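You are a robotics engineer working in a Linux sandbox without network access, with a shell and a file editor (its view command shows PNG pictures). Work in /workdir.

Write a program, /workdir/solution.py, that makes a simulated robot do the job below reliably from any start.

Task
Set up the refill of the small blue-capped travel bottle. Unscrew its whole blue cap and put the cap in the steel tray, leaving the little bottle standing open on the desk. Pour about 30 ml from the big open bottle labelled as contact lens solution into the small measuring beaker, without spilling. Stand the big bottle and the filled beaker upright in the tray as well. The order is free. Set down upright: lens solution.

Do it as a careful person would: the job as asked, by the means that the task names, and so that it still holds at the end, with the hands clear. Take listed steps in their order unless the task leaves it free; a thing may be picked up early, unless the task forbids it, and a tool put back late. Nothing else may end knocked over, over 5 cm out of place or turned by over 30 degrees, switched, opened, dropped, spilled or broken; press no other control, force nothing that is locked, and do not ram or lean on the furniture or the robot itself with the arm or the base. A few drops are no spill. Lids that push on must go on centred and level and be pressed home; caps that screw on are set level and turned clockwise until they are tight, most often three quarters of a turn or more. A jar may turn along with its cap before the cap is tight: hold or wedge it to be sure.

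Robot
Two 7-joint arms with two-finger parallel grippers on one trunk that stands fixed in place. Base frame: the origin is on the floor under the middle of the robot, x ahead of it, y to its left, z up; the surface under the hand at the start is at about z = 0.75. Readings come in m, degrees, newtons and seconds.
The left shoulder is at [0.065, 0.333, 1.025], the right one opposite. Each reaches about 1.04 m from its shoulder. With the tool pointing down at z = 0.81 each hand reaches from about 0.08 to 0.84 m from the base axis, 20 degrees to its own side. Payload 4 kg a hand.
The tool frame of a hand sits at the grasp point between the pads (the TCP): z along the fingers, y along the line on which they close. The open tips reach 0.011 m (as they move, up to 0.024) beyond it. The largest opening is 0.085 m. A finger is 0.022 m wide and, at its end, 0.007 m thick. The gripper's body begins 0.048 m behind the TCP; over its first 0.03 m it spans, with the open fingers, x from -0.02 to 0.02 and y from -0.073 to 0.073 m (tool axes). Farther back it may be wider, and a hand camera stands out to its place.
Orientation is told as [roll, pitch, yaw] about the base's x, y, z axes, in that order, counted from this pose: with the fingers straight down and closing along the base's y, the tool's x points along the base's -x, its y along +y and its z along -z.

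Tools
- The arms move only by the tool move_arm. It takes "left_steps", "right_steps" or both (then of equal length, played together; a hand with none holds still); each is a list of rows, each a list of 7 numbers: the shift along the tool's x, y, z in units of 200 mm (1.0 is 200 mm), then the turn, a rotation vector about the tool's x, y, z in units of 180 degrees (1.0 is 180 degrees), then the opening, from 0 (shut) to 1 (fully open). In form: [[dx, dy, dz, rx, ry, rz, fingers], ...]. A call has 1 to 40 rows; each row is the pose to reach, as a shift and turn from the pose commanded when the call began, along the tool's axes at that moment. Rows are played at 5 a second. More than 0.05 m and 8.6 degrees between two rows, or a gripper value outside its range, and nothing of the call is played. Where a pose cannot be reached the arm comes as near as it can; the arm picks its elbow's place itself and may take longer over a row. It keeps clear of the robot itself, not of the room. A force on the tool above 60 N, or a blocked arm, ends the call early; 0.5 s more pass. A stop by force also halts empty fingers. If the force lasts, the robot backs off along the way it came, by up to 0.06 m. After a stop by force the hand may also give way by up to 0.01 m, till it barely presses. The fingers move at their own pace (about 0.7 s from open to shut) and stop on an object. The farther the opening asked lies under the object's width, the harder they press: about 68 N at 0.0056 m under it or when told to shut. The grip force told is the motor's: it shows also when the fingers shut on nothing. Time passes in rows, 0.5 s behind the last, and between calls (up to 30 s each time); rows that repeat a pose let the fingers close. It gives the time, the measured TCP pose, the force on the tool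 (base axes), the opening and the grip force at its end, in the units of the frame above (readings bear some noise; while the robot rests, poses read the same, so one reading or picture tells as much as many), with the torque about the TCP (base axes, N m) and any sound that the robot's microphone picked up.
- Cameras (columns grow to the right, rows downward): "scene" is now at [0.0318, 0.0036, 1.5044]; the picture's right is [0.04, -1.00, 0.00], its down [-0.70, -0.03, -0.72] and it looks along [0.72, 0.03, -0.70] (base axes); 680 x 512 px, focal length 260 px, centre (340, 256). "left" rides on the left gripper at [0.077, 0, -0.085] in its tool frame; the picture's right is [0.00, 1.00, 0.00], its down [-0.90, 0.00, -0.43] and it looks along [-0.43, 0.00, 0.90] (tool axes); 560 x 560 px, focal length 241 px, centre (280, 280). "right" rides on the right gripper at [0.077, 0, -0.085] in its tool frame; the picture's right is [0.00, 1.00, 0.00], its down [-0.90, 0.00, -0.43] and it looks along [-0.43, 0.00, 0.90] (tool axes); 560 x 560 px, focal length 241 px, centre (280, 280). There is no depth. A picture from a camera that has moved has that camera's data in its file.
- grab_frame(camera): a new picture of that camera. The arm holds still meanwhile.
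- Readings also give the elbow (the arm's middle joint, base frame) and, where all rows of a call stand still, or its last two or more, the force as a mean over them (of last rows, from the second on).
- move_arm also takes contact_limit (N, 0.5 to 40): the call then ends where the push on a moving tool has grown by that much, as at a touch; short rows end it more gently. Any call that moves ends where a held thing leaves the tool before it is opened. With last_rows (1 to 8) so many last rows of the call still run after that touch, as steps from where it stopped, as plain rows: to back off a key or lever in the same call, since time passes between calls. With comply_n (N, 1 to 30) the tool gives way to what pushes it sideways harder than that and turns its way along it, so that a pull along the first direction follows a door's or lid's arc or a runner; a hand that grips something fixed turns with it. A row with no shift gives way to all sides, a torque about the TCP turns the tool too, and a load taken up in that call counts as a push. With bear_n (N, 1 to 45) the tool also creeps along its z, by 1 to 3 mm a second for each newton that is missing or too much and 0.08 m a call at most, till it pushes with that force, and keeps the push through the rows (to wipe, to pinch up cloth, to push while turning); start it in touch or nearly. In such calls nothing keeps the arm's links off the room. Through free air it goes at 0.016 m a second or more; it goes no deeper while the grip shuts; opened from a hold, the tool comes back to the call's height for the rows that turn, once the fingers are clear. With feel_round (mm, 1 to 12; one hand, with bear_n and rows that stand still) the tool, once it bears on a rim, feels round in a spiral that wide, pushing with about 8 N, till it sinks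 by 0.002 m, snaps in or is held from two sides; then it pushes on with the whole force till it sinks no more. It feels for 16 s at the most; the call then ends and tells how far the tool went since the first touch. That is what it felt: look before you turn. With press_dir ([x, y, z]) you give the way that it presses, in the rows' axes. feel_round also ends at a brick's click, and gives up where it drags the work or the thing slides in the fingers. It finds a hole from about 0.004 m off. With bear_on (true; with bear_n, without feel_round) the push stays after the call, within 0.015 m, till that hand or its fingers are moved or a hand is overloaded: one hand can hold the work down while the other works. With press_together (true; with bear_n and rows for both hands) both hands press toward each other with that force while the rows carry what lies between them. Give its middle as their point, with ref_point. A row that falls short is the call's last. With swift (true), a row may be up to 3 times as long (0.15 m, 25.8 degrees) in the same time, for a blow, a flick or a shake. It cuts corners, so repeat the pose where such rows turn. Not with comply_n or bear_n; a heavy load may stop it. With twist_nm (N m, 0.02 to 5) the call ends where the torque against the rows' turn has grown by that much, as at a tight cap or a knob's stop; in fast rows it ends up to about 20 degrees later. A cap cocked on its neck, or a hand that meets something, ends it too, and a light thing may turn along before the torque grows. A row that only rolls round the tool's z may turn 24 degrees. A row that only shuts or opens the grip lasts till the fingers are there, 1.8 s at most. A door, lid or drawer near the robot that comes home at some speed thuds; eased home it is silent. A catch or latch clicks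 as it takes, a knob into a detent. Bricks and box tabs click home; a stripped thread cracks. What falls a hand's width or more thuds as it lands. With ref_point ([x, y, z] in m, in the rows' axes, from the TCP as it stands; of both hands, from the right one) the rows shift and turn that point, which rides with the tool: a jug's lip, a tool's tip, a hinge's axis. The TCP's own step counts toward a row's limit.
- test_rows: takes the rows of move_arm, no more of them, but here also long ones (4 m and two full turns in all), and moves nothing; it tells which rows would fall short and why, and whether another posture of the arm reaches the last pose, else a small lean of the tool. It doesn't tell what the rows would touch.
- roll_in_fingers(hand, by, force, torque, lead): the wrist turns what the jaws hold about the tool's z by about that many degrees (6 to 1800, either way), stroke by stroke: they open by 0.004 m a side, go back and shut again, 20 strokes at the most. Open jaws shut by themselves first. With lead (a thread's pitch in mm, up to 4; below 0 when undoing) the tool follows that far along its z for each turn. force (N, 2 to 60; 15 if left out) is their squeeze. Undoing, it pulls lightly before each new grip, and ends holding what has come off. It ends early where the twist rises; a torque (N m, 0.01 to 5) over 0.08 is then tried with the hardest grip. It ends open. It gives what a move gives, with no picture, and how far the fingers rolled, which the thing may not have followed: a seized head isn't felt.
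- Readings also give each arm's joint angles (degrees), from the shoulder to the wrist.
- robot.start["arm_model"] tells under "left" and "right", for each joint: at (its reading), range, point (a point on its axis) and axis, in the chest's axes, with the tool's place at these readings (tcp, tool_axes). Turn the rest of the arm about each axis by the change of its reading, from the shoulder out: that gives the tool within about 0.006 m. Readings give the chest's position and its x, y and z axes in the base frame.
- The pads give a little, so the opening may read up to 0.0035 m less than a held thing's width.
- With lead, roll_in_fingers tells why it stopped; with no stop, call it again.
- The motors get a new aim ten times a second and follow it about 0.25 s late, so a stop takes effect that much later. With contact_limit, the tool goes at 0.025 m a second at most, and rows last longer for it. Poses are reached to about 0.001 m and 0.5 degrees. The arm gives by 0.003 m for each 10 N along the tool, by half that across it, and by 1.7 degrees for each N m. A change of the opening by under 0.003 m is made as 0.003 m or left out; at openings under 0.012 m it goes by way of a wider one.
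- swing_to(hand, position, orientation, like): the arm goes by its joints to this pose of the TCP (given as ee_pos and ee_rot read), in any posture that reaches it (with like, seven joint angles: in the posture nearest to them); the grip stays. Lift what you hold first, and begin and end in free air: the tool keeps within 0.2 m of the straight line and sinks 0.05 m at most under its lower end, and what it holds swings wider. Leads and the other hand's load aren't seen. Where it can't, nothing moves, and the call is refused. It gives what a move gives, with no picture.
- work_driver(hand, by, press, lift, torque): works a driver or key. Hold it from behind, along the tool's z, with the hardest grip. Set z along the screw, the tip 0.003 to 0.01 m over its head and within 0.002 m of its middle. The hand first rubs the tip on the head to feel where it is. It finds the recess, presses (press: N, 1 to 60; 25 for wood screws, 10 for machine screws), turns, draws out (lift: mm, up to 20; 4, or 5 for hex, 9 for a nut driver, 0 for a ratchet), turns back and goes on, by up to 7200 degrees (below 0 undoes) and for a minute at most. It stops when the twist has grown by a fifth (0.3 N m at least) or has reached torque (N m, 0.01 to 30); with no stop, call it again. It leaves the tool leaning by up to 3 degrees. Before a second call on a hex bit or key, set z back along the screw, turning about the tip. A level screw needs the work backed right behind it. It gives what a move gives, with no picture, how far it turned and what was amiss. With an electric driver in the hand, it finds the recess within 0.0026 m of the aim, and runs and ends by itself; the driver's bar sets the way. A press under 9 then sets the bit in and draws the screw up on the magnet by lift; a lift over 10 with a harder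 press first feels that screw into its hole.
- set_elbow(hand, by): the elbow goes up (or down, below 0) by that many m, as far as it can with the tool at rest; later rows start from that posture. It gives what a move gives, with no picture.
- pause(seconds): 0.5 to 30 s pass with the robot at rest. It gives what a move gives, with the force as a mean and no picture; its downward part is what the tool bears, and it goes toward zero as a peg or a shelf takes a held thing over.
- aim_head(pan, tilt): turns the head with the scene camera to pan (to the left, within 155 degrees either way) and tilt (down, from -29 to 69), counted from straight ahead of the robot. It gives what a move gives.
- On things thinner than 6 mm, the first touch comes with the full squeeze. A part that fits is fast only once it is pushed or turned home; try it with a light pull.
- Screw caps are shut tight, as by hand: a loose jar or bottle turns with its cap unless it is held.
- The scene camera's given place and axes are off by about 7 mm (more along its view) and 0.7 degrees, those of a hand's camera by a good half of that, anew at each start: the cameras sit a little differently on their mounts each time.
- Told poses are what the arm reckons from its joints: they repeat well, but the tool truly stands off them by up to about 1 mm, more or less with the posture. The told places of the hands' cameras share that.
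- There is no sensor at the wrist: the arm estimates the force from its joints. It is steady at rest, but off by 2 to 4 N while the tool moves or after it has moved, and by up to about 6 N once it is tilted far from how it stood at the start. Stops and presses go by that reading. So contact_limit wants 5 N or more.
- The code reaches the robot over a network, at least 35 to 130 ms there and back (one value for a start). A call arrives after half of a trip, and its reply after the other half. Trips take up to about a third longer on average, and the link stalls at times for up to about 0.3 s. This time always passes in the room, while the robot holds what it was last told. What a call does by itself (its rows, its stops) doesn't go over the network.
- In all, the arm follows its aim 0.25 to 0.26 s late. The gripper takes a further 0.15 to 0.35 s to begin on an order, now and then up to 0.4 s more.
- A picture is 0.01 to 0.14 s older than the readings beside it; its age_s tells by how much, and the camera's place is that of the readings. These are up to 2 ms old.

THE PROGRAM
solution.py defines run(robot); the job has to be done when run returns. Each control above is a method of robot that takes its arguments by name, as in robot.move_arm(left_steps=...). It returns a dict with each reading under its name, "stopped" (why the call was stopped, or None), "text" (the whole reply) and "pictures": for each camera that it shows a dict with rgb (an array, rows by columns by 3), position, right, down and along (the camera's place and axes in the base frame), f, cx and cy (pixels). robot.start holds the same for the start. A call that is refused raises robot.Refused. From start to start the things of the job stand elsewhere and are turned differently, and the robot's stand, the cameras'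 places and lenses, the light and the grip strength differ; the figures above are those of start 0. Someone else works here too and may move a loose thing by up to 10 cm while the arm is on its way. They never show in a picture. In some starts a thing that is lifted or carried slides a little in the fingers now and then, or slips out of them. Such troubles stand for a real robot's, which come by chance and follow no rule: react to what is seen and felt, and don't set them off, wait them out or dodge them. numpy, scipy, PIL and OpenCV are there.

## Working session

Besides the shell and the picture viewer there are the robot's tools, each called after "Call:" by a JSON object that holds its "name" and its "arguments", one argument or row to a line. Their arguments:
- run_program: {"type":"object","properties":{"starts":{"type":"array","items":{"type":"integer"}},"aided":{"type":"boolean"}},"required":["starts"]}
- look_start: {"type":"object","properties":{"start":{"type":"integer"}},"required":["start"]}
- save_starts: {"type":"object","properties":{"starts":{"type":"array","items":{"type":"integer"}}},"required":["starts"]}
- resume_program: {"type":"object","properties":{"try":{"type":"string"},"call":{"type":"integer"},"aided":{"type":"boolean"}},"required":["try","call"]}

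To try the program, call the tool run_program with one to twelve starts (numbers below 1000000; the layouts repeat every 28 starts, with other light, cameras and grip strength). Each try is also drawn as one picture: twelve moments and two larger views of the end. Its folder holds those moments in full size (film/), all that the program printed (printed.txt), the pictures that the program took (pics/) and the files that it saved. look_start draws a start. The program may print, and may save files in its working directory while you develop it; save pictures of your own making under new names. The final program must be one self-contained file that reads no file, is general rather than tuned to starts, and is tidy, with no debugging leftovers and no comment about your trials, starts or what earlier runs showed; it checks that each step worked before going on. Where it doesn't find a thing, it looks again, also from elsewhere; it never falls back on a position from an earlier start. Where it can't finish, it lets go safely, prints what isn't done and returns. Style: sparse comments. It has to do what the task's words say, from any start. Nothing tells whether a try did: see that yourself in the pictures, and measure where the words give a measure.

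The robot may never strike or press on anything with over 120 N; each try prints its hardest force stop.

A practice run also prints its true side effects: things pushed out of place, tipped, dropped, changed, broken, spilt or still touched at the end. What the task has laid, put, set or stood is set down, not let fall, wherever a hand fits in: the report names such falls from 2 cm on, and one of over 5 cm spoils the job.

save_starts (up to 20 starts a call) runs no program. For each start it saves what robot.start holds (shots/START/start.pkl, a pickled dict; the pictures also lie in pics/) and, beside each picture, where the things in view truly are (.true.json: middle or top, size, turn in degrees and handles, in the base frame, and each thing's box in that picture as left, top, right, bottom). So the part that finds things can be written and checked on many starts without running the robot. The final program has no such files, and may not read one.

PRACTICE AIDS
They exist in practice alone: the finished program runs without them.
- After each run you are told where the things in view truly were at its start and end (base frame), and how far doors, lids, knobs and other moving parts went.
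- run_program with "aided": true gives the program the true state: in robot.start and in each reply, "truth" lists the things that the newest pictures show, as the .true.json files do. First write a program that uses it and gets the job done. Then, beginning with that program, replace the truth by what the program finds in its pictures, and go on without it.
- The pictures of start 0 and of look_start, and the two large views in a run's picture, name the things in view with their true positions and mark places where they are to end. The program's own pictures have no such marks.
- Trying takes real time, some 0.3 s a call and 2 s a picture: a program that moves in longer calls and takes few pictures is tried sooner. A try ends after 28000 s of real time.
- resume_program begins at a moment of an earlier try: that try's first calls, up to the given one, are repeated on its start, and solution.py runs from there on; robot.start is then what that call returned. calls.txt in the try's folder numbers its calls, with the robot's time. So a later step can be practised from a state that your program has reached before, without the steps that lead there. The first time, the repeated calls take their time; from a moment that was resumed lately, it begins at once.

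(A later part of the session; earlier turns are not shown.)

```bash
cd /workdir && sed -n 420,860p solution.py
```

```text
        """The routes that can be walked, the best first, each with the joint angles along it.

        legs gives (room, finger gap, loaded) for the way to each pose. Without start, the posture at the
        first pose is chosen too.
        """
        p = np.array([[pose[0] for pose in route.poses] for route in routes])
        R = np.array([[pose[1] for pose in route.poses] for route in routes])
        loads = np.array([route.load for route in routes]) if routes[0].load is not None else None
        if start is None:
            Q, which = self.chain.postures(p[:, 0], R[:, 0])
        else:
            Q, which = np.tile(start, (len(routes), 1)), np.arange(len(routes))
        trail = Q[:, None]
        clear, slack, effort = np.full(len(Q), 1.0), np.full(len(Q), 90.0), np.zeros(len(Q))
        for leg, (room, gap, loaded) in enumerate(legs):
            before = max(leg - 1, 0)
            spins = Rotation.from_matrix(R[:, before].transpose(0, 2, 1) @ R[:, leg]).as_rotvec()
            shifts = p[:, leg] - p[:, before]
            n = int(max(np.linalg.norm(shifts, axis=1).max() / 0.04, np.linalg.norm(spins, axis=1).max() / 0.2)) + 1
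            for t in np.arange(1, n + 1) / n:
                if not len(Q):
                    return []
                at = (p[:, before] + shifts * t)[which]
                axes = (R[:, before] @ Rotation.from_rotvec(spins * t).as_matrix())[which]
                new, miss = self.chain.follow(Q, at, axes)
                jump = np.abs(new - Q).max(1)
                clear = np.minimum(clear, room.clearance(self.chain.balls(new, gap)))
                if loaded:
                    clear = np.minimum(clear, room.clearance(placed(loads[which], at, axes), load=True))
                slack = np.minimum(slack, self.chain.slack(new))
                effort += jump / 400 + np.clip(jump - 15, 0, None) / 10
                alive = (miss < 0.003) & (clear > 0.002) & (slack > 3) & (jump < 35)
                Q, which, trail, clear, slack, effort = (v[alive] for v in (new, which, trail, clear, slack, effort))
            trail = np.concatenate([trail, Q[:, None]], 1)
        cost = np.array([route.cost for route in routes])[which] + crowding(clear) + straining(slack) + effort
        if start is None:
            cost += np.abs(trail[:, 0] - self.joints).max(1) / 400
        return [Route(**{**vars(routes[which[k]]), "cost": cost[k], "joints": trail[k, 1:], "hand": self})
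                for k in np.argsort(cost)[:300]]

    def choose(self, routes, legs, swing_room=None):
        """The cheapest route, or None. With swing_room the arm may first swing to any posture."""
        if not routes:
            return None
        bound = np.zeros(len(routes))
        for leg, (room, gap, _) in enumerate(legs):
            poses = np.array([np.append(route.poses[leg][0], route.poses[leg][1]) for route in routes])
            _, first, inverse = np.unique(poses.round(4), axis=0, return_index=True, return_inverse=True)
            Q, which = self.chain.postures(poses[first, :3], poses[first, 3:].reshape(-1, 3, 3))
            least = np.full(len(first), np.inf)
            if len(Q):
                clear = room.clearance(self.chain.balls(Q, gap))
                cost = crowding(clear) + straining(self.chain.slack(Q))
                np.minimum.at(least, which, np.where(clear > 0, cost, np.inf))
            bound = np.maximum(bound, least[inverse.ravel()])
        bound += [route.cost for route in routes]
        order, best = [k for k in np.argsort(bound, kind="stable") if np.isfinite(bound[k])], None
        for at in range(0, min(len(order), 1500), 50):
            if best and best.cost < bound[order[at]] + 1.5 + at / 150:
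                break
            ranked = self.rank([routes[k] for k in order[at:at + 50]], legs, None if swing_room else self.joints)
            if ranked and swing_room:
                clear = self.swing_clearance(self.joints, np.array([route.joints[0] for route in ranked]), swing_room)
                for route, room_left in zip(ranked, clear):
                    route.cost += crowding(room_left - 0.01)
                ranked = [route for route, room_left in zip(ranked, clear) if room_left > 0.01]
            best = min(ranked + [best] * bool(best), key=lambda route: route.cost, default=None)
        return best


# Mixes of red, green and blue in which edges are looked for.
PALE = ((0.0, 0.3, 0.7),)
COLOUR, FAINT = (((gain, 0.0, 0.0), (0.0, gain, 0.0), (0.0, 0.0, gain)) for gain in (0.6, 1.4))


def section(z, a, b, n, power=2.0):
    """Points round a level superellipse."""
    c, s = a * np.cos(np.arange(n) * 2 * np.pi / n), b * np.sin(np.arange(n) * 2 * np.pi / n)
    scale = (np.abs(c / a) ** power + np.abs(s / b) ** power) ** (-1 / power)
    return np.column_stack([c * scale, s * scale, np.full(n, z)])


def loop(points):
    """A short wire through each point of a closed line."""
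    tangents = np.roll(points, -1, 0) - np.roll(points, 1, 0)
    return np.stack([points - tangents * 0.05, points + tangents * 0.05], 1)


def line(start, end, n):
    points = np.linspace(start, end, n + 1, axis=-2)
    return np.stack([points[..., :-1, :], points[..., 1:, :]], -2)


def pad_wires(half):
    one = np.concatenate([line((0.0095, half + 0.0005, 0.0093), (0.0095, half + 0.005, 0.0093), 4),
                          line((0.007, half, 0.0103), (-0.006, half, 0.0103), 6),
                          line((-0.0105, half, 0.005), (-0.0105, half, -0.022), 10),
                          line((0.0105, half + 0.0067, 0.006), (0.0105, half + 0.0067, -0.001), 3)])
    return np.concatenate([one, one * [1, -1, 1]])


def climb(score, start, steps, reach=2, rounds=3):
    """The best place near start and its score: a grid of so many steps each way, then finer ones."""
    best = np.array(start, float)
    for k in range(rounds):
        spans = [np.arange(-n, n + 1) * step / 2 ** k if step else [0.0]
                 for step, n in zip(steps, np.broadcast_to(1 if k else reach, len(steps)))]
        tried = best + np.array(list(itertools.product(*spans)))
        values = np.concatenate([score(tried[at:at + 4000]) for at in range(0, len(tried), 4000)])
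        best = tried[values.argmax()]
    return best, float(values.max())


class View:
    """A picture, its camera, and maps of its edges, bright lines and tints. What balls hide is blanked."""

    def __init__(self, picture, position, balls=()):
        self.rgb, self.position, self.maps = picture["rgb"].astype(np.float32), position, {}
        self.axes = np.column_stack([picture["right"], picture["down"], picture["along"]])
        self.f, self.centre = picture["f"], np.float32([picture["cx"], picture["cy"]]) - 0.5
        self.free = self.past(balls)

    def past(self, balls):
        """One where the camera looks past all the balls, else nought."""
        height, width = self.rgb.shape[:2]
        pixels = np.dstack(np.meshgrid(np.arange(1.5, width, 4), np.arange(1.5, height, 4)))
        rays = np.dstack([(pixels - self.centre) / self.f, np.ones(pixels.shape[:2])]) @ self.axes.T
        rays /= np.linalg.norm(rays, axis=2, keepdims=True)
        free = np.ones(rays.shape[:2], np.float32)
        for *centre, radius in balls:
            away = centre - self.position
            if away @ away > 1.5 * radius ** 2:
                free[rays @ away > np.sqrt(away @ away - radius ** 2)] = 0
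        return cv2.resize(free, (width, height))

    def without(self, balls):
        blanked = copy.copy(self)
        blanked.free, blanked.maps = self.free * self.past(balls), {}
        return blanked

    def pixels(self, local):
        return self.centre + np.float32(self.f) * local[..., :2] / np.maximum(local[..., 2:], np.float32(0.01))

    def sample(self, image, points):
        """Values of a map at a table of points in the base frame."""
        return cv2.remap(image, self.pixels(np.float32((points - self.position) @ self.axes)), None, cv2.INTER_LINEAR)

    def map(self, make, *arguments):
        if (make, arguments) not in self.maps:
            self.maps[make, arguments] = make(self, *arguments)
        return self.maps[make, arguments]

    def edges(self, blur, mixes):
        """How strongly and which way the picture steps at each pixel, as a doubled angle."""
        tensor = 0
        for mix in mixes:
            grey = cv2.GaussianBlur(self.rgb @ np.float32(mix), (0, 0), 0.6)
            gx, gy = cv2.Scharr(grey, -1, 1, 0) / 32, cv2.Scharr(grey, -1, 0, 1) / 32
            tensor = tensor + np.dstack([gx * gx - gy * gy, 2 * gx * gy, gx * gx + gy * gy])
        tensor = cv2.GaussianBlur(tensor, (0, 0), blur)
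        contrast = (tensor[..., 2] + cv2.GaussianBlur(tensor[..., 2], (0, 0), 2 * blur + 1)) / 2 + 6
        return tensor * np.float32([1, 1, 0]) * (self.free / contrast)[..., None]

    def ridges(self, blur):
        """Like edges, for thin bright lines."""
        grey = cv2.GaussianBlur(self.rgb @ np.float32(PALE[0]), (0, 0), blur)
        xx, yy, xy = (cv2.Sobel(grey, -1, *order) * (-blur ** 2 / 4) for order in ((2, 0), (0, 2), (1, 1)))
        contrast = np.sqrt(cv2.GaussianBlur(xx * xx + yy * yy + 2 * xy * xy, (0, 0), 3 * blur)) + 3
        return np.dstack([(xx - yy) / 2, xy, (xx + yy) / 2]) * (self.free / contrast)[..., None]

    def tint(self):
        """Blue against red: low on wood, about nought on glass and steel, high on the cap."""
        red, green, blue = np.moveaxis(np.log(cv2.GaussianBlur(self.rgb, (0, 0), 0.7) + 4), -1, 0)
        return 0.6 * blue + 0.4 * green - red

    def spots(self):
        """One on small things that are not wood, else nought; wide glare doesn't count."""
        tint = self.map(View.tint)
        ground = cv2.morphologyEx(cv2.medianBlur(tint, 5), cv2.MORPH_OPEN, np.ones((27, 27), np.uint8))
        return np.float32((tint > -0.55) & (tint > cv2.blur(ground, (9, 9)) + 0.2))

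    def streaks(self):
        """High on and beside thin bright things."""
        grey = np.log(cv2.GaussianBlur(self.rgb[..., 1], (0, 0), 0.6) + 30)
        return cv2.dilate(cv2.morphologyEx(grey, cv2.MORPH_TOPHAT, np.ones((5, 5))), None)


class Sight:
    """Compares a view with a model at many poses; each method gives one mean for each pose."""

    def __init__(self, view, feet, axes, blur):
        self.view, self.blur, self.on_steel = view, blur, feet[:, 2] > (DESK + TRAY_FLOOR) / 2
        self.turns = np.float32(np.swapaxes(axes, -1, -2) @ view.axes)
        self.shifts = np.float32((feet - view.position) @ view.axes)[:, None]
        self.eye = -(self.turns @ np.swapaxes(self.shifts, 1, 2))[..., 0]

    def within(self, origin, axes):
        """The same for a model that has this origin and these axes in the poses."""
        moved = copy.copy(self)
        moved.shifts, moved.turns = self.shifts + np.float32([origin]) @ self.turns, np.float32(axes.T) @ self.turns
        moved.eye = np.float32((self.eye - origin) @ axes)
        return moved

    def pixels(self, points):
        return self.view.pixels(np.float32(points) @ self.turns + self.shifts)

    def along(self, image, wires):
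        first, last = self.pixels(wires[..., 0, :]), self.pixels(wires[..., 1, :])
        dx, dy = np.moveaxis(last - first, -1, 0)
        a, b, c = np.moveaxis(cv2.remap(image, (first + last) / 2, None, cv2.INTER_LINEAR), -1, 0)
        return (c + (a * (dy * dy - dx * dx) - 2 * b * dx * dy) / (dx * dx + dy * dy + 1e-9)).mean(-1)

    def edge(self, wires, mixes=PALE):
        return self.along(self.view.map(View.edges, self.blur, mixes), wires)

    def ridge(self, wires, thickness=0.0):
        width = thickness * self.view.f / np.linalg.norm(self.eye[len(self.eye) // 2] - wires.mean((0, 1)))
        return self.along(self.view.map(View.ridges, round(2 * max(self.blur + 0.2, 0.45 * width)) / 2), wires)

    def tints(self, points):
        pixels, images = self.pixels(points), (self.view.map(View.tint), self.view.free)
        return [cv2.remap(image, pixels, None, cv2.INTER_LINEAR) for image in images]

    def tint(self, points, low, high):
        """The share of the points that lie on a tint above the ramp from low to high."""
        tint, free = self.tints(points)
        return (np.clip((tint - low) / (high - low), 0, 1) * free + (1 - free) / 2).mean(-1)

    def paler(self, inner, outer):
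        """The share of the inner points that are nearer to grey than their outer ones, less that of the others."""
        (inside, free), (outside, also_free) = self.tints(inner), self.tints(outer)
        paling = (outside - inside) * outside / (0.17 * outside ** 2 + 0.008)
        return (np.clip(paling, -1, 1) * free * also_free).mean(-1)

    def bluer(self, inner, outer):
        """The share of the outer points that the inner ones outdo in blue, if these are blue at all."""
        (inside, free), (outside, also_free) = self.tints(inner), self.tints(outer)
        inside = inside.mean(-1, keepdims=True)
        share = (np.clip((inside - outside) / 0.25, 0, 1) * also_free + (1 - also_free) / 2).mean(-1)
        return share * np.clip((inside[:, 0] + 0.05) / 0.5, 0, 1) * free.mean(-1)

    def sides(self, lower, upper, n):
        """The two lines that bound, from here, the wall between two sections."""
        across = (self.eye[:, :1] * upper[:, 1] - self.eye[:, 1:2] * upper[:, 0]) / \
            ((self.eye[:, :2] ** 2).sum(1, keepdims=True) - self.eye[:, :2] @ upper[:, :2].T + 1e-9)
        return np.concatenate([line(lower[k], upper[k], n) for k in (across.argmin(1), across.argmax(1))], 1)

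    def half(self, points, side):
        """The half of a section that bounds a bottom (1) or a top (-1) from here."""
        middle = (self.eye[:, :2] @ points[:, :2].T * side * np.sign(self.eye[:, 2:] - points[0, 2])).argmax(1)
        return loop(points)[(middle[:, None] + np.arange(-len(points) // 4, len(points) // 4 + 1)) % len(points)]

    def halo(self, z, radius, n=10):
        """Points on a circle round the axis that faces the camera."""
        toward = self.eye - UP * z
        across = np.cross(toward, UP) + 1e-6
        basis = np.stack([across, np.cross(toward, across)], 1)
        return section(0, radius, radius, n)[:, :2] @ (basis / np.linalg.norm(basis, axis=2, keepdims=True)) + UP * z


def flask(z, n=32):
    return section(z, 0.0407, 0.0215, n, 3.6)


def circle(z, radius, n=24):
    return section(z, radius, radius, n)


def neck_match(s):
    rings = ((0.5, flask(0.17), 0.0018), (0.3, circle(0.192, 0.0141), 0.0022), (0.2, circle(0.185, 0.0128), 0.0018))
    return sum(weight * s.ridge(loop(ring), thickness) for weight, ring, thickness in rings)


def bottle_match(s):
    walls, base = s.sides(flask(0.01), flask(0.16), 7), s.half(flask(0.003, 16), 1)
    return 0.6 * neck_match(s) + 0.3 * s.edge(walls) + 0.1 * s.edge(base)


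def rim_match(s):
    return s.ridge(loop(circle(0.0623, 0.0245, 32)))


def beaker_match(s):
    outline = s.edge(s.sides(circle(0.004, 0.021), circle(0.056, 0.0247), 4)) + s.edge(loop(circle(0.001, 0.0203, 16)))
    return 0.5 * rim_match(s) + 0.25 * outline + 0.3 * (s.tint(s.halo(0.031, 0.012, 6), -0.7, -0.3) - 1)


def blue_match(s, bottom):
    lower, upper = circle(bottom, 0.0115), circle(bottom + 0.0255, 0.0115)
    outline = np.concatenate([s.sides(lower, upper, 5), s.half(lower, 1), s.half(upper, -1)], 1)
    inside, outside = s.halo(bottom + 0.013, 0.006, 6), s.halo(bottom + 0.013, 0.024)
    return 0.5 * s.edge(outline, COLOUR) + 0.6 * s.bluer(inside, outside)


def lid_match(s):
    return blue_match(s, 0.064)


def glass_match(s, neck):
    """The body of the little bottle, and its neck if that is bare. On steel only the outline shows."""
    def outline(more):
        foot, shoulder, collar, mouth = (circle(z, radius + more, 16) for z, radius in (
            (0.001 - more, 0.0137), (0.056, 0.0137), (0.066, 0.0097), (0.08 + more, 0.0097)))
        parts = [s.sides(foot, shoulder, 7), s.half(foot, 1)[:, 1:-1]]
        return np.concatenate(parts + ([s.sides(collar, mouth, 4), s.half(mouth, -1)[:, 2:-2]] if neck else []), 1)

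    on_wood = 0.6 * s.edge(outline(0.0)) + 0.5 * s.paler(outline(-0.002)[:, :, 0], outline(0.003)[:, :, 0])
    return np.where(s.on_steel, 1.1 * s.edge(outline(0.0), FAINT), on_wood) if s.on_steel.any() else on_wood


def travel_match(s):
    return lid_match(s) * (0.6 + 0.4 * glass_match(s, False))


def tray_match(s):
    inside, rim, outside = (section(0.017, *np.add(TRAY_HALVES, more), 48, 14.0) for more in (-0.008, 0, 0.01))
    return 0.6 * s.edge(loop(rim), COLOUR) + 0.6 * (s.tint(inside, -0.7, -0.1) - s.tint(outside, -0.7, -0.1))


MATCHES = {"bottle": bottle_match, "beaker": beaker_match, "travel": travel_match,
           "vial": lambda s: glass_match(s, True), "cap": lambda s: blue_match(s, 0.0)}
HELD_MATCHES = {"bottle": neck_match, "beaker": beaker_match, "travel": lid_match}


def match_for(kind, lying):
    model = Thing(kind, np.zeros(3), 0.0, lying)
    return lambda s: MATCHES[kind](s.within(model.bottom, model.axes))


def scores(view, match, poses, blur):
    """Scores for poses (x, y, z, yaw)."""
    return match(Sight(view, poses[:, :3], Rotation.from_rotvec(np.radians(poses[:, 3:]) * UP).as_matrix(), blur))


def settle(view, match, pose, height, shifts, spins, reach):
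    """Fits a model to a close view, by steps of these shifts and of these turns about its top.

    Returns how far the top went, the model's axes and the score.
    """
    foot, axes = pose
    shifts, spins = np.array(shifts), np.radians(np.reshape(spins, (-1, 3)))

    def place(amounts):
        turned = Rotation.from_rotvec(amounts[:, len(shifts):] @ spins).as_matrix() @ axes
        return foot + amounts[:, :len(shifts)] @ shifts + (axes[:, 2] - turned[:, :, 2]) * height, turned

    best, steps = np.zeros(len(reach)), np.ones(len(reach))
    best, _ = climb(lambda amounts: match(Sight(view, *place(amounts), 1.6)), best, steps, reach, 1)
    best, score = climb(lambda amounts: match(Sight(view, *place(amounts), 0.8)), best, steps / 2, 2, 3)
    return best[:len(shifts)] @ shifts, place(best[None])[1][0], score


def wood_at(views, points):
    """Where any of the views shows bare wood."""
    return np.any([(view.sample(view.map(View.tint), points) < -0.55) & (view.sample(view.free, points) > 0.9)
                   for view in views], 0)


def search(views, match, grid, yaws, wanted, play):
    """Finds the wanted cell on which the views agree best, each with some play; gives each one's pose and score."""
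    step = grid[1, 0, 0] - grid[0, 0, 0]
    disc = cv2.getStructuringElement(cv2.MORPH_ELLIPSE, (2 * round(play / step) + 1,) * 2)
    cells = cv2.dilate(np.uint8(wanted), disc) > 0
    if not cells.any():
        return np.zeros((len(views), 4)), np.zeros(len(views))
    maps = np.full((len(yaws), len(views), *cells.shape), -1, np.float32)
    for (i, yaw), (j, view) in itertools.product(enumerate(yaws), enumerate(views)):
        poses = np.column_stack([grid[cells], np.full(cells.sum(), yaw)])
        maps[i, j][cells] = np.concatenate([scores(view, match, part, 0.8)
                                            for part in np.array_split(poses, len(poses) // 4000 + 1)])
    agreed = np.array([np.mean([cv2.dilate(one, disc) for one in by_view], 0) for by_view in maps])
    i, row, column = np.unravel_index(np.where(wanted, agreed, -9).argmax(), agreed.shape)
    close = np.linalg.norm(grid - grid[row, column], axis=2) <= play + step
    steps = (step / 2, step / 2, 0, np.ptp(yaws) / len(yaws) / 3)
    found = [climb(lambda poses: scores(view, match, poses, 0.6), (*grid[close][one[close].argmax()], yaws[i]), steps)
             for view, one in zip(views, maps[i])]
    return [np.array(part) for part in zip(*found)]


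def blend(poses, weights):
    """The weighted mean of poses (x, y, z, yaw) whose yaws lie close."""
    return np.average(poses, 0, np.clip(weights, 0.01, None) ** 2)


CAMERAS = ("left", "right", "scene")
# For each thing: the height of a part that is not wood coloured, and the least scores from afar and from close by.
LOOKS = {"bottle": (0.02, 0.52, 0.5), "beaker": (0.03, 0.57, 0.5), "travel": (0.077, 0.68, 0.62),
         "vial": (0.03, 0.62, 0.6), "cap": (0.013, 0.7, 0.6)}
# The heights of the beaker's millilitre marks.
MARKS = {0: 0.0017, 20: 0.017, 40: 0.0309, 60: 0.0438}


class Scene:
    """What the cameras have shown of the desk."""

    def __init__(self, robot, hands):
        self.robot, self.hands = robot, {hand.name: hand for hand in hands}
        self.mounts, self.head_shift = dict.fromkeys(self.hands, HAND_CAMERA), None
        self.kinds, self.things, self.tray = ["bottle", "beaker", "travel"], {}, None
        self.seen, self.doubted = set(), set()
        x, y = np.meshgrid(np.arange(0.28, 1.22, 0.004), np.arange(-0.72, 0.68, 0.004), indexing="ij")
        self.grid, self.desk = np.dstack([x, y, np.full(x.shape, DESK)]), (x < 1.05) & (y > -0.5)
        self.walls = self.relief = Relief(self.grid, np.where(self.desk, (x > 0.4) * 0.215, np.inf))

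    def view(self, camera, masked=True):
        picture = self.robot.grab_frame(camera=camera)["pictures"][camera]
        if camera in self.hands:
            p, R = self.hands[camera].pose
            position = p + R @ self.mounts[camera]
        else:
            position = np.array(picture["position"]) + (0 if self.head_shift is None else self.head_shift)
        return View(picture, position, [ball for hand in self.hands.values() for ball in hand.balls()] * masked)

    def calibrate(self, hand):
        """Finds where a hand's camera truly sits from the look of the open fingers."""
        view, (p, R), pads = self.view(hand.name, masked=False), hand.pose, pad_wires(hand.gap / 2)
        shift = np.zeros(3)
        for blur, step, reach, rounds in ((1.5, 0.002, 8, 1), (0.6, 0.0006, 3, 4)):
            shift, _ = climb(lambda shifts: Sight(view, p - shifts @ R.T, R, blur).edge(pads, COLOUR),
                             shift, [step] * 3, reach, rounds)
        self.mounts[hand.name] = self.mounts[hand.name] + shift

    def over_tray(self, points, margin=0.0):
        return beyond_rim(self.tray, points[..., 0], points[..., 1]) < margin

    def floor_at(self, points):
        return np.where(self.over_tray(points), TRAY_FLOOR, DESK)

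    def around(self, place, radius):
        return np.linalg.norm(self.grid[..., :2] - place[:2], axis=2) < radius

    def find_tray(self, views):
        """The first time, the head's view (the last one) is also shifted to agree with those of the hands."""
        bare = cv2.erode(np.uint8(~wood_at(views, self.grid)), np.ones((21, 21), np.uint8)) > 0
        wanted = bare & self.desk & self.around(vec(0.55, 0.0), 0.4) & (self.grid[..., 0] > 0.37)
        poses, marks = search(views, tray_match, self.grid, np.arange(0, 180, 7.5), wanted, 0.02)
        if marks.mean() < 0.55:
            return None
        pose = blend(poses, np.append(marks[:-1], marks[-1] * (self.head_shift is not None)))
        if self.head_shift is None:
            self.head_shift = (pose - poses[-1])[:3]
```

```bash
cd /workdir && sed -n 860,1230p solution.py
```

```text
            self.head_shift = (pose - poses[-1])[:3]
            views[-1].position = views[-1].position + self.head_shift
        return pose[:2], pose[3] % 180

    def tray_has_moved(self):
        view, (middle, yaw) = self.view("scene"), self.tray
        (_, here), (pose, best) = (climb(lambda poses: scores(view, tray_match, poses, 1.0), (*middle, DESK, yaw),
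                                         (0.006, 0.006, 0, 6), reach) for reach in (1, (20, 20, 0, 3)))
        if best > here + 0.15:
            self.tray = pose[:2], pose[3] % 180
        return best > here + 0.15

    def places_for(self, kind, views, grid, lying):
        """The cells in which a thing may be: near where it was if it lies or is faint, else off the bare wood."""
        if lying or kind == "vial":
            wanted = self.around(self.things[kind].foot, 0.2)
        else:
            wanted = cv2.dilate(np.uint8(~wood_at(views, grid + UP * LOOKS[kind][0])), None) > 0
        for other in self.seen.intersection(self.kinds[:self.kinds.index(kind)]):
            for x, y, radius, _ in self.things[other].cylinders():
                wanted &= ~self.around(vec(x, y), radius + 0.008)
        return wanted & self.desk

    def find(self, kind, views, reach=None, fallen=False):
        """Looks for a thing within reach of where it was, or else widely, there also lying if it may have fallen."""
        grid, known, found = np.dstack([self.grid[..., :2], self.floor_at(self.grid)]), self.things.get(kind), []
        for lying in [known.lying] if reach else [False] + [True] * bool(fallen and known and kind in FALLEN):
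            wanted = self.around(known.foot, reach) if reach else self.places_for(kind, views, grid, lying)
            yaws = np.arange(0, 360, 15.0) if lying else np.arange(0, 180, 20.0) if kind == "bottle" else [0.0]
            poses, marks = search(views, match_for(kind, lying), grid, yaws, wanted, 0.01)
            pose = blend(poses, marks)
            found.append((marks.mean(), np.sort(marks)[-2:], Thing(kind, pose[:3], pose[3], lying)))
        _, best_two, thing = max(found, key=lambda one: one[0])
        least = LOOKS[kind][1]
        if best_two.mean() < least and not (reach and best_two[-1] > least + 0.05):
            return False
        if not known or np.abs(thing.foot - known.foot).max() > 0.005 or thing.lying or known.lying or \
                kind == "bottle" and abs(wrap(thing.yaw - known.yaw, 180)) > 10:
            self.things[kind] = thing
        return True

    def look_for_cap_on(self, views):
        """Takes the little bottle as capped again if the cap that was lost turns out to sit on it."""
        foot = self.things["vial"].foot
        _, marks = search(views, travel_match, self.grid, [0.0], self.around(foot, 0.012), 0.01)
        if np.sort(marks)[-2:].mean() > LOOKS["travel"][1]:
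            self.kinds[-2:], self.things["travel"] = ["travel"], Thing("travel", foot)
            del self.things["vial"], self.things["cap"]

    def survey(self, views):
        """Finds the tray and the things of the job from afar. The bare vial is too faint for a wide search."""
        self.tray, self.seen = self.find_tray(views), set()
        for kind in self.kinds if self.tray else []:
            if kind in self.things and self.find(kind, views, 0.008) or kind != "vial" and self.find(kind, views):
                self.seen.add(kind)
        self.seen -= self.doubted.intersection(FALLEN)

    def blanked(self, views):
        """The views without the tray's rim and the things seen, whose edges outshine those of clear plastic."""
        rim = section(0.012, *np.add(TRAY_HALVES, -0.003), 120, 14.0) @ turn(UP, self.tray[1]).T + (*self.tray[0], DESK)
        balls = [(*point, 0.012) for point in rim] + [ball for kind in self.seen for ball in self.things[kind].balls()]
        return [view.without(balls) for view in views]

    def hunt(self, views):
        """Looks for what is missing in closer views."""
        self.tray = self.tray or self.find_tray(views)
        for kind in self.missing() if self.tray else []:
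            if self.find(kind, self.blanked(views) if kind == "vial" else views, fallen=True):
                self.seen.add(kind)
                self.doubted.discard(kind)

    def stands(self, kind):
        return kind in self.seen and not self.things[kind].lying

    def missing(self):
        return [kind for kind in self.kinds if kind not in self.seen]

    def map_room(self, views):
        """The wood ends at the walls. What the views agree on over the wood or across the tray lies about."""
        wood, x, y = wood_at(views, self.grid), self.grid[:, 0, 0], self.grid[0, :, 1]
        back = x[wood[:, np.abs(y) < 0.35].mean(1) > 0.3].max(initial=0.9)
        right = y[wood[(x > 0.6) & (x < back - 0.05)].mean(0) > 0.3].min(initial=-0.4)
        self.desk = (x[:, None] < back - 0.02) & (y > right)
        balls = [ball + [0, 0, 0, 0.008] for kind in self.seen for ball in self.things[kind].balls()]
        seen = [view.free * view.past(balls) for view in views]
        heights, column = np.zeros(wood.shape), ~self.over_tray(self.grid, 0.02) & (x[:, None] > self.tray[0][0] - 0.06)
        for height in np.arange(0.012, 0.1, 0.01):
            points = self.grid + UP * height
            sees = np.array([view.sample(mask, points) > 0.9 for view, mask in zip(views, seen)])
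            shows = np.array([cv2.dilate(view.sample(view.map(View.spots), points), None) > 0.5 for view in views])
            column &= (sees.sum(0) >= 2) & (shows | ~sees).all(0)
            bright = np.array([view.sample(view.map(View.streaks), points) > 0.2 for view in views])
            across = (sees & bright).all(0) & self.over_tray(points, -0.032) & (height < 0.045)
            heights[column | across] = height
        self.walls, self.relief = (Relief(self.grid, np.where(self.desk, h, np.inf)) for h in (0.0, heights))

    def look(self, kind, camera):
        """Whether a thing still stands about where it was, by a close view or else by the other cameras."""
        thing = self.things[kind]
        spins = [UP * 4] * (kind == "bottle" or thing.lying)
        shift, axes, score = settle(self.view(camera), match_for(kind, thing.lying), (thing.foot, turn(UP, thing.yaw)),
                                    0.0, np.eye(3)[:2] * 0.002, spins, [8, 8] + [3] * len(spins))
        if score < LOOKS[kind][2]:
            self.doubted.add(kind)
            return self.find(kind, [self.view(other) for other in CAMERAS if other != camera], 0.008)
        self.things[kind] = Thing(kind, thing.foot + shift, bearing(axes[:, 0]), thing.lying)
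        self.doubted.discard(kind)
        return True

    def see_hold(self, hand, view=None):
        """Notes how far off its place a held thing sits; False if that can't be seen."""
        if not hand.hold.watched:
            return False
        hold, (p, R), view = hand.hold, hand.pose, view or self.view(hand.name, masked=False)
        axes, closing = R @ hold.axes, R[:, 1]
        shifts = np.array([axes[:, 2], np.cross(closing, axes[:, 2]), closing / 2]) * 0.002
        fits = []
        for offset, reach in ((hold.offset, [4, 4, 1, 6]), (hold.axes[:, 2] * -0.02, [13, 5, 0, 4])):
            shift, turned, score = settle(view, HELD_MATCHES[hold.thing.kind], (p + R @ (hold.foot + offset), axes),
                                          hold.thing.height, shifts, [closing * 3], reach)
            pivot = Rotation.from_matrix(turned @ axes.T).as_rotvec(degrees=True) @ closing
            fits.append((score - 0.1 * len(fits), offset + shift @ R, pivot))
        score, offset, pivot = max(fits, key=lambda fit: fit[0])
        if score > 0.38:
            hold.offset, hold.pivot = offset, pivot
        return score > 0.38

    def centre_cap(self, camera, foot, axes):
        """The foot of the held travel bottle, as the camera over its cap sees it."""
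        shift, _, score = settle(self.view(camera, masked=False), lid_match, (foot, axes), 0.0,
                                 axes.T[:2] * 0.002, [], [4, 4])
        if score < 0.45:
            raise Trouble("the cap is not under the hand")
        return foot + shift

    def gauge(self, view):
        """The millilitres in the beaker, from the highest level edge on its far wall. Notes where it stands."""
        beaker = self.things["beaker"]
        shift, _, score = settle(view, rim_match, (beaker.foot, np.eye(3)), 0.0, np.eye(3) * 0.0015, [], [7, 7, 2])
        if score < 0.55:
            self.doubted.add("beaker")
            raise Trouble("the beaker is not under the bottle")
        foot = beaker.foot + shift
        beaker.foot = vec(*foot[:2], beaker.foot[2])
        heights = np.arange(-0.004, 0.046, 0.0004)
        angles = np.radians(bearing(foot - view.position) + np.linspace(-50, 50, 41))
        radii = 0.0202 + 0.071 * heights[:, None]
        wall = foot + np.dstack([radii * np.cos(angles), radii * np.sin(angles), heights[:, None] + 0 * angles])
        wall = np.log(view.sample(cv2.GaussianBlur(view.rgb, (0, 0), 0.6), wall) + 10)
        steps = np.percentile(np.linalg.norm(ndimage.gaussian_filter(wall, (2, 2, 0), (1, 0, 0)), axis=2), 40, axis=1)
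        level = heights[steps > 0.015].max(initial=0.0) - 0.0012
        return float(np.interp(level, list(MARKS.values()), list(MARKS)))


# How each thing is gripped: height of the grip, how far short of its axis, opening on the way in, width.
GRIPS = {
    "neck": (0.206, 0.0, 0.06, 0.027),
    "body": (0.145, 0.008, FULL_GAP, 0.043),
    "beaker": (0.049, 0.002, 0.076, 0.049),
    "travel": (0.036, 0.008, 0.06, 0.028),
    "cap": (0.026, 0.0, 0.05, 0.025),
}
LIFT = 0.046
CAP_GRIP, STROKE, PITCH = 0.087, 60, 0.003
MOUTH, MOUTH_RADIUS = 0.212, 0.011
# Where things stand for the pour: ahead and to the left of the tray's middle.
STAGE = {"bottle": (0.025, -0.062), "beaker": (-0.02, 0.075)}


def grip_pose(grip, thing, az, dip):
    """For a thing that lies, dip is what it will be once the thing stands."""
    height, short = GRIPS[grip][:2]
    if thing.lying:
        return thing.foot + heading(thing.yaw) * (height - thing.height / 2) + UP * 0.028, aim(az, 90 + dip)
    return thing.foot + UP * height - heading(az) * short, aim(az, dip)


def gripped(grip, thing, az):
    """The thing as the fingers turn it: they square up all but a neck."""
    return thing if grip == "neck" else Thing(thing.kind, thing.foot, az, thing.lying)


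def carried(pose, foot, goal, spin):
    """The tool pose after the thing that it holds has gone from foot to goal and turned by spin."""
    return goal + spin @ (pose[0] - foot), spin @ pose[1]


def cheapest(routes):
    return min(filter(None, routes), key=lambda route: route.cost, default=None)


def unscrewing_poses(foot, axes):
    top = foot - axes[:, 2] * CAP_GRIP
    first, last = (top, axes @ turn(UP, STROKE / 2)), (top, axes @ turn(UP, -STROKE / 2))
    return [raised(backed(first, 0.1)), backed(first, 0.1), first, last, backed(last, 0.06)]


class Planner:
    def __init__(self, robot):
        self.robot, self.readings = robot, dict(robot.start)
        self.left, self.right = (Hand(robot, self.readings, name) for name in ("left", "right"))
        self.scene = Scene(robot, (self.left, self.right))
        self.things = self.scene.things

    def other(self, hand):
        return self.right if hand is self.left else self.left

    def room(self, hand, without=(), other=None):
        cylinders = [c for kind, thing in self.things.items() if kind not in without for c in thing.cylinders()]
        return Room(self.scene.relief, self.scene.tray, cylinders, self.other(hand).balls() if other is None else other)

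    def tray_spot(self, ahead, left):
        middle, yaw = self.scene.tray
        return vec(*middle, TRAY_FLOOR) + heading(yaw - 90) * ahead + heading(yaw) * left

    def in_tray(self, kind):
        return self.scene.stands(kind) and all(self.scene.over_tray(vec(x, y), -0.008 - radius)
                                               for x, y, radius, _ in self.things[kind].cylinders())

    def approach(self, grip, kind, az, dip):
        grasp = grip_pose(grip, self.things[kind], az, dip)
        return [raised(backed(grasp, 0.12)), backed(grasp, 0.12), backed(grasp, 0.06), grasp]

    def approach_legs(self, hand, grip, kind):
        opening = GRIPS[grip][2]
        return [(self.room(hand), opening, False)] * 2 + [(self.room(hand, [kind]), opening, False)] * 2

    def transfer(self, hand, grip, kind, options):
        """The best way to put a thing elsewhere, of options (az, dip, the thing as it is to be, cost)."""
        routes = []
        for (az, dip), group in itertools.groupby(options, lambda option: option[:2]):
            inward, thing = self.approach(grip, kind, az, dip), gripped(grip, self.things[kind], az)
            grasp = inward[-1]
            load = in_tool(thing.balls(), grasp)
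            for _, _, goal, cost in group:
                down = carried(grasp, thing.bottom, goal.bottom, goal.axes @ thing.axes.T)
                for lift in (LIFT, 0.08, 0.11):
                    poses = inward + [backed(grasp, up=lift), backed(down, up=lift - goal.foot[2] + thing.foot[2]),
                                      down, backed(down, 0.07), raised(backed(down, 0.07))]
                    routes.append(Route(poses, cost + (lift - LIFT) * 30, load, grip=grip, kind=kind, az=az, dip=dip,
                                        goal=goal))
        opening, width = GRIPS[grip][2:]
        room = self.room(hand, [kind])
        legs = self.approach_legs(hand, grip, kind) + [(room, width, True)] * 3 + [(room, opening, False)] * 2
        return hand.choose(routes, legs, self.room(hand))

    def bottle_is_staged(self):
        return self.in_tray("bottle") and abs(wrap(self.things["bottle"].yaw - 90, 180)) < 20

    def plan_bottle(self):
        """By the neck into the tray, with its narrow side to the left hand if that can be done in one go."""
        bottle, goals, plans = self.things["bottle"], [], []
        for off, half in itertools.product((0, -12, 12), (-180, 0, 180)):
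            spin = wrap(self.scene.tray[1] + off - bottle.yaw, 180) + half
            goals.append((*STAGE["bottle"], spin, abs(off) / 20))
        if not self.in_tray("bottle"):
            goals += [(0.0, left, spin, 3.5 + left * 8) for left in (-0.062, 0.0, 0.062) for spin in range(-90, 91, 30)]
        goals = [(Thing("bottle", self.tray_spot(ahead, left), bottle.yaw + spin), cost + abs(spin) / 150)
                 for ahead, left, spin, cost in goals if abs(spin) < 150]
        for hand in (self.right, self.left):
            radial = bearing(bottle.foot - hand.chain.shoulder)
            options = [(radial + off, dip, goal, cost + abs(off) / 80 + (90 - dip) / 120)
                       for off in range(-60, 61, 15) for dip in (15, 28, 42, 58, 75, 90) for goal, cost in goals]
            plans.append(self.transfer(hand, "neck", "bottle", options))
        return cheapest(plans)

    def plan_move(self, kind, grip, spots, dips, best_dip):
        """A round thing from where it stands to one of the spots, each given with a cost."""
        plans = []
        for hand in (self.left, self.right):
            radial = bearing(self.things[kind].foot - hand.chain.shoulder)
            options = [(radial + off, dip, Thing(kind, spot, radial + off + spin),
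                        cost + abs(off) / 80 + abs(dip - best_dip) / 60 + abs(spin) / 150)
                       for off in range(-60, 61, 12) for dip in dips
                       for spot, cost in spots for spin in range(-90, 91, 30)]
            plans.append(self.transfer(hand, grip, kind, options))
        return cheapest(plans)

    def plan_beaker(self):
        spot = self.tray_spot(*STAGE["beaker"])
        return self.plan_move("beaker", "beaker", [(spot, 0.0)], (22, 32, 43, 55, 70, 85), 55)

    def plan_raising(self, kind, spots):
        """Stands a fallen thing up on one of the spots, or for want of a way lays it nearer, its top to the robot."""
        thing, plans, grip = self.things[kind], [], "beaker" if kind == "beaker" else "travel"
        for hand in (self.left, self.right):
            radial = bearing(thing.foot - hand.chain.shoulder)
            stood = [(Thing(kind, spot, bearing(spot - hand.chain.shoulder) + off), cost + abs(off) / 80)
                     for spot, cost in spots for off in range(-60, 61, 20)]
            nearer = self.desk_spots(thing.foot - heading(radial) * 0.06)
            laid = [(Thing(kind, spot, radial + 180 + off, True), cost + 6 + abs(off) / 60)
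                    for spot, cost in nearer for off in range(-90, 91, 30)]
            options = [(thing.yaw + skew, dip, goal, cost + abs(skew) / 15 + abs(dip) / 90)
                       for skew in (0, -22, 22, -42, 42) for dip in (-45, -20, 22, 32, 45)
                       for goal, cost in laid + stood * (dip > 0)]
            plans.append(self.transfer(hand, grip, kind, options))
        return cheapest(plans)

    def desk_spots(self, near):
        """Places on the desk round a point, and behind the tray, each with a cost."""
        spots = [near] + [near + heading(az) * 0.07 for az in range(0, 360, 90)]
        spots += [self.tray_spot(0.22, left) for left in (0.0, 0.12)]
        return [(vec(*spot[:2], DESK), 10 * np.linalg.norm(spot - near)) for spot in spots
                if not self.scene.over_tray(spot, 0.06) and spot[0] > self.scene.tray[0][0]]

    def plan_cap(self):
        """The left hand brings the travel bottle to where the right hand can turn its cap."""
        travel = self.things["travel"]
        stations = []
        for ahead, left, up, az, lean in itertools.product((0.0, 0.08, 0.16), (-0.04, 0.04, 0.1, 0.18),
                                                           (0.008, 0.042, 0.09), (-80, -55, -30), (0, 20, 35)):
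            if up < 0.02 and (ahead or lean or left > 0.05):
                continue
            foot, spin = self.tray_spot(ahead, left) + UP * up, turn(heading(az + 90), lean)
            stations.append(Route(unscrewing_poses(foot, spin @ aim(az, 90)), ahead * 5 + up * 15 + lean / 20,
                                  foot=foot, az=az, lean=lean, spin=spin))
        room = self.room(self.right, ["travel"], other=[])
        stations = self.right.rank(stations, [(room, 0.045, False)] * 5)
        best = {}
        for station in stations:
            best.setdefault((tuple(station.foot), station.az, station.lean), station)
        radial, routes = bearing(travel.foot - self.left.chain.shoulder), []
        for az, dip in itertools.product(radial + np.arange(-48, 49, 12), (19, 24)):
            inward = self.approach("travel", "travel", az, dip)
            grasp = inward[-1]
            for station, lift in itertools.product(best.values(), (LIFT, 0.08)):
                level = carried(grasp, travel.foot, station.foot, turn(UP, station.az - az))
                there = carried(grasp, travel.foot, station.foot, station.spin @ turn(UP, station.az - az))
                poses = inward + [backed(grasp, up=lift), raised(level, grasp[0][2] + lift), there]
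                cost = station.cost + abs(az - radial) / 80 + abs(dip - 21) / 8 + (lift - LIFT) * 30
                routes.append(Route(poses, cost, in_tool(travel.balls(), grasp), grip="travel", kind="travel",
                                    az=az, dip=dip, station=station))
        legs = self.approach_legs(self.left, "travel", "travel") + [(self.room(self.left, ["travel"]), 0.028, True)] * 3
        return self.left.choose(routes, legs, self.room(self.left))

    def pouring_pose(self, grasp, toward, spin, tilt):
        """The tool pose that holds the bottle, turned by spin and tilted, with its lip just over the beaker."""
        bottle, beaker = self.things["bottle"], self.things["beaker"]
        axes = turn(heading(toward + 90), tilt) @ turn(UP, spin)
        lip = axes @ UP * MOUTH + turn(heading(toward + 90), tilt) @ heading(toward) * MOUTH_RADIUS
        clear_of_desk = DESK + 0.04 + 0.045 * np.sin(np.radians(tilt)) + lip[2]
        height = max(beaker.foot[2] + beaker.height + 0.016, clear_of_desk)
        foot = vec(*beaker.foot[:2], height) - heading(toward) * 0.008 - lip
        return carried(grasp, bottle.foot, foot, axes)

    def plan_pour(self):
        if not (self.bottle_is_staged() and self.in_tray("beaker")):
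            return None
        bottle, beaker, routes = self.things["bottle"], self.things["beaker"], []
        narrow_side = wrap(bottle.yaw + 90, 180)
        for az, dip in itertools.product((narrow_side - 90, narrow_side + 90), (6, 14, 22)):
            inward = self.approach("body", "bottle", az, dip)
            grasp = inward[-1]
            for toward, sideways in itertools.product(range(-180, 180, 12), (-70, -58, -45, 45, 58, 70)):
                spin = wrap(toward + sideways - az)
                if abs(spin) > 60:
                    continue
                upright = carried(grasp, bottle.foot, beaker.foot - heading(toward) * 0.13, turn(UP, spin))
                tilted = [self.pouring_pose(grasp, toward, spin, tilt) for tilt in (45, 65, 80, 92, 112)]
                for lift in (0.04, 0.085):
                    poses = inward + [backed(grasp, up=lift), backed(upright, up=lift)] + tilted
                    cost = abs(abs(sideways) - 58) / 20 + abs(spin) / 90 + abs(dip - 12) / 12 + (lift - 0.04) * 30
                    routes.append(Route(poses, cost, in_tool(bottle.balls(), grasp), grip="body", kind="bottle",
                                        az=az, dip=dip, toward=toward, spin=spin))
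        legs = self.approach_legs(self.left, "body", "bottle") + [(self.room(self.left, ["bottle"]), 0.043, True)] * 4
        legs += [(self.room(self.left, ["bottle", "beaker"]), 0.043, True)] * 3
        return self.left.choose(routes, legs, self.room(self.left))

    def cap_spots(self):
        """Places in the tray that leave room for the big bottle and the beaker, each with a cost."""
        return [(self.tray_spot(ahead, left), cost) for ahead, left, cost in (
```

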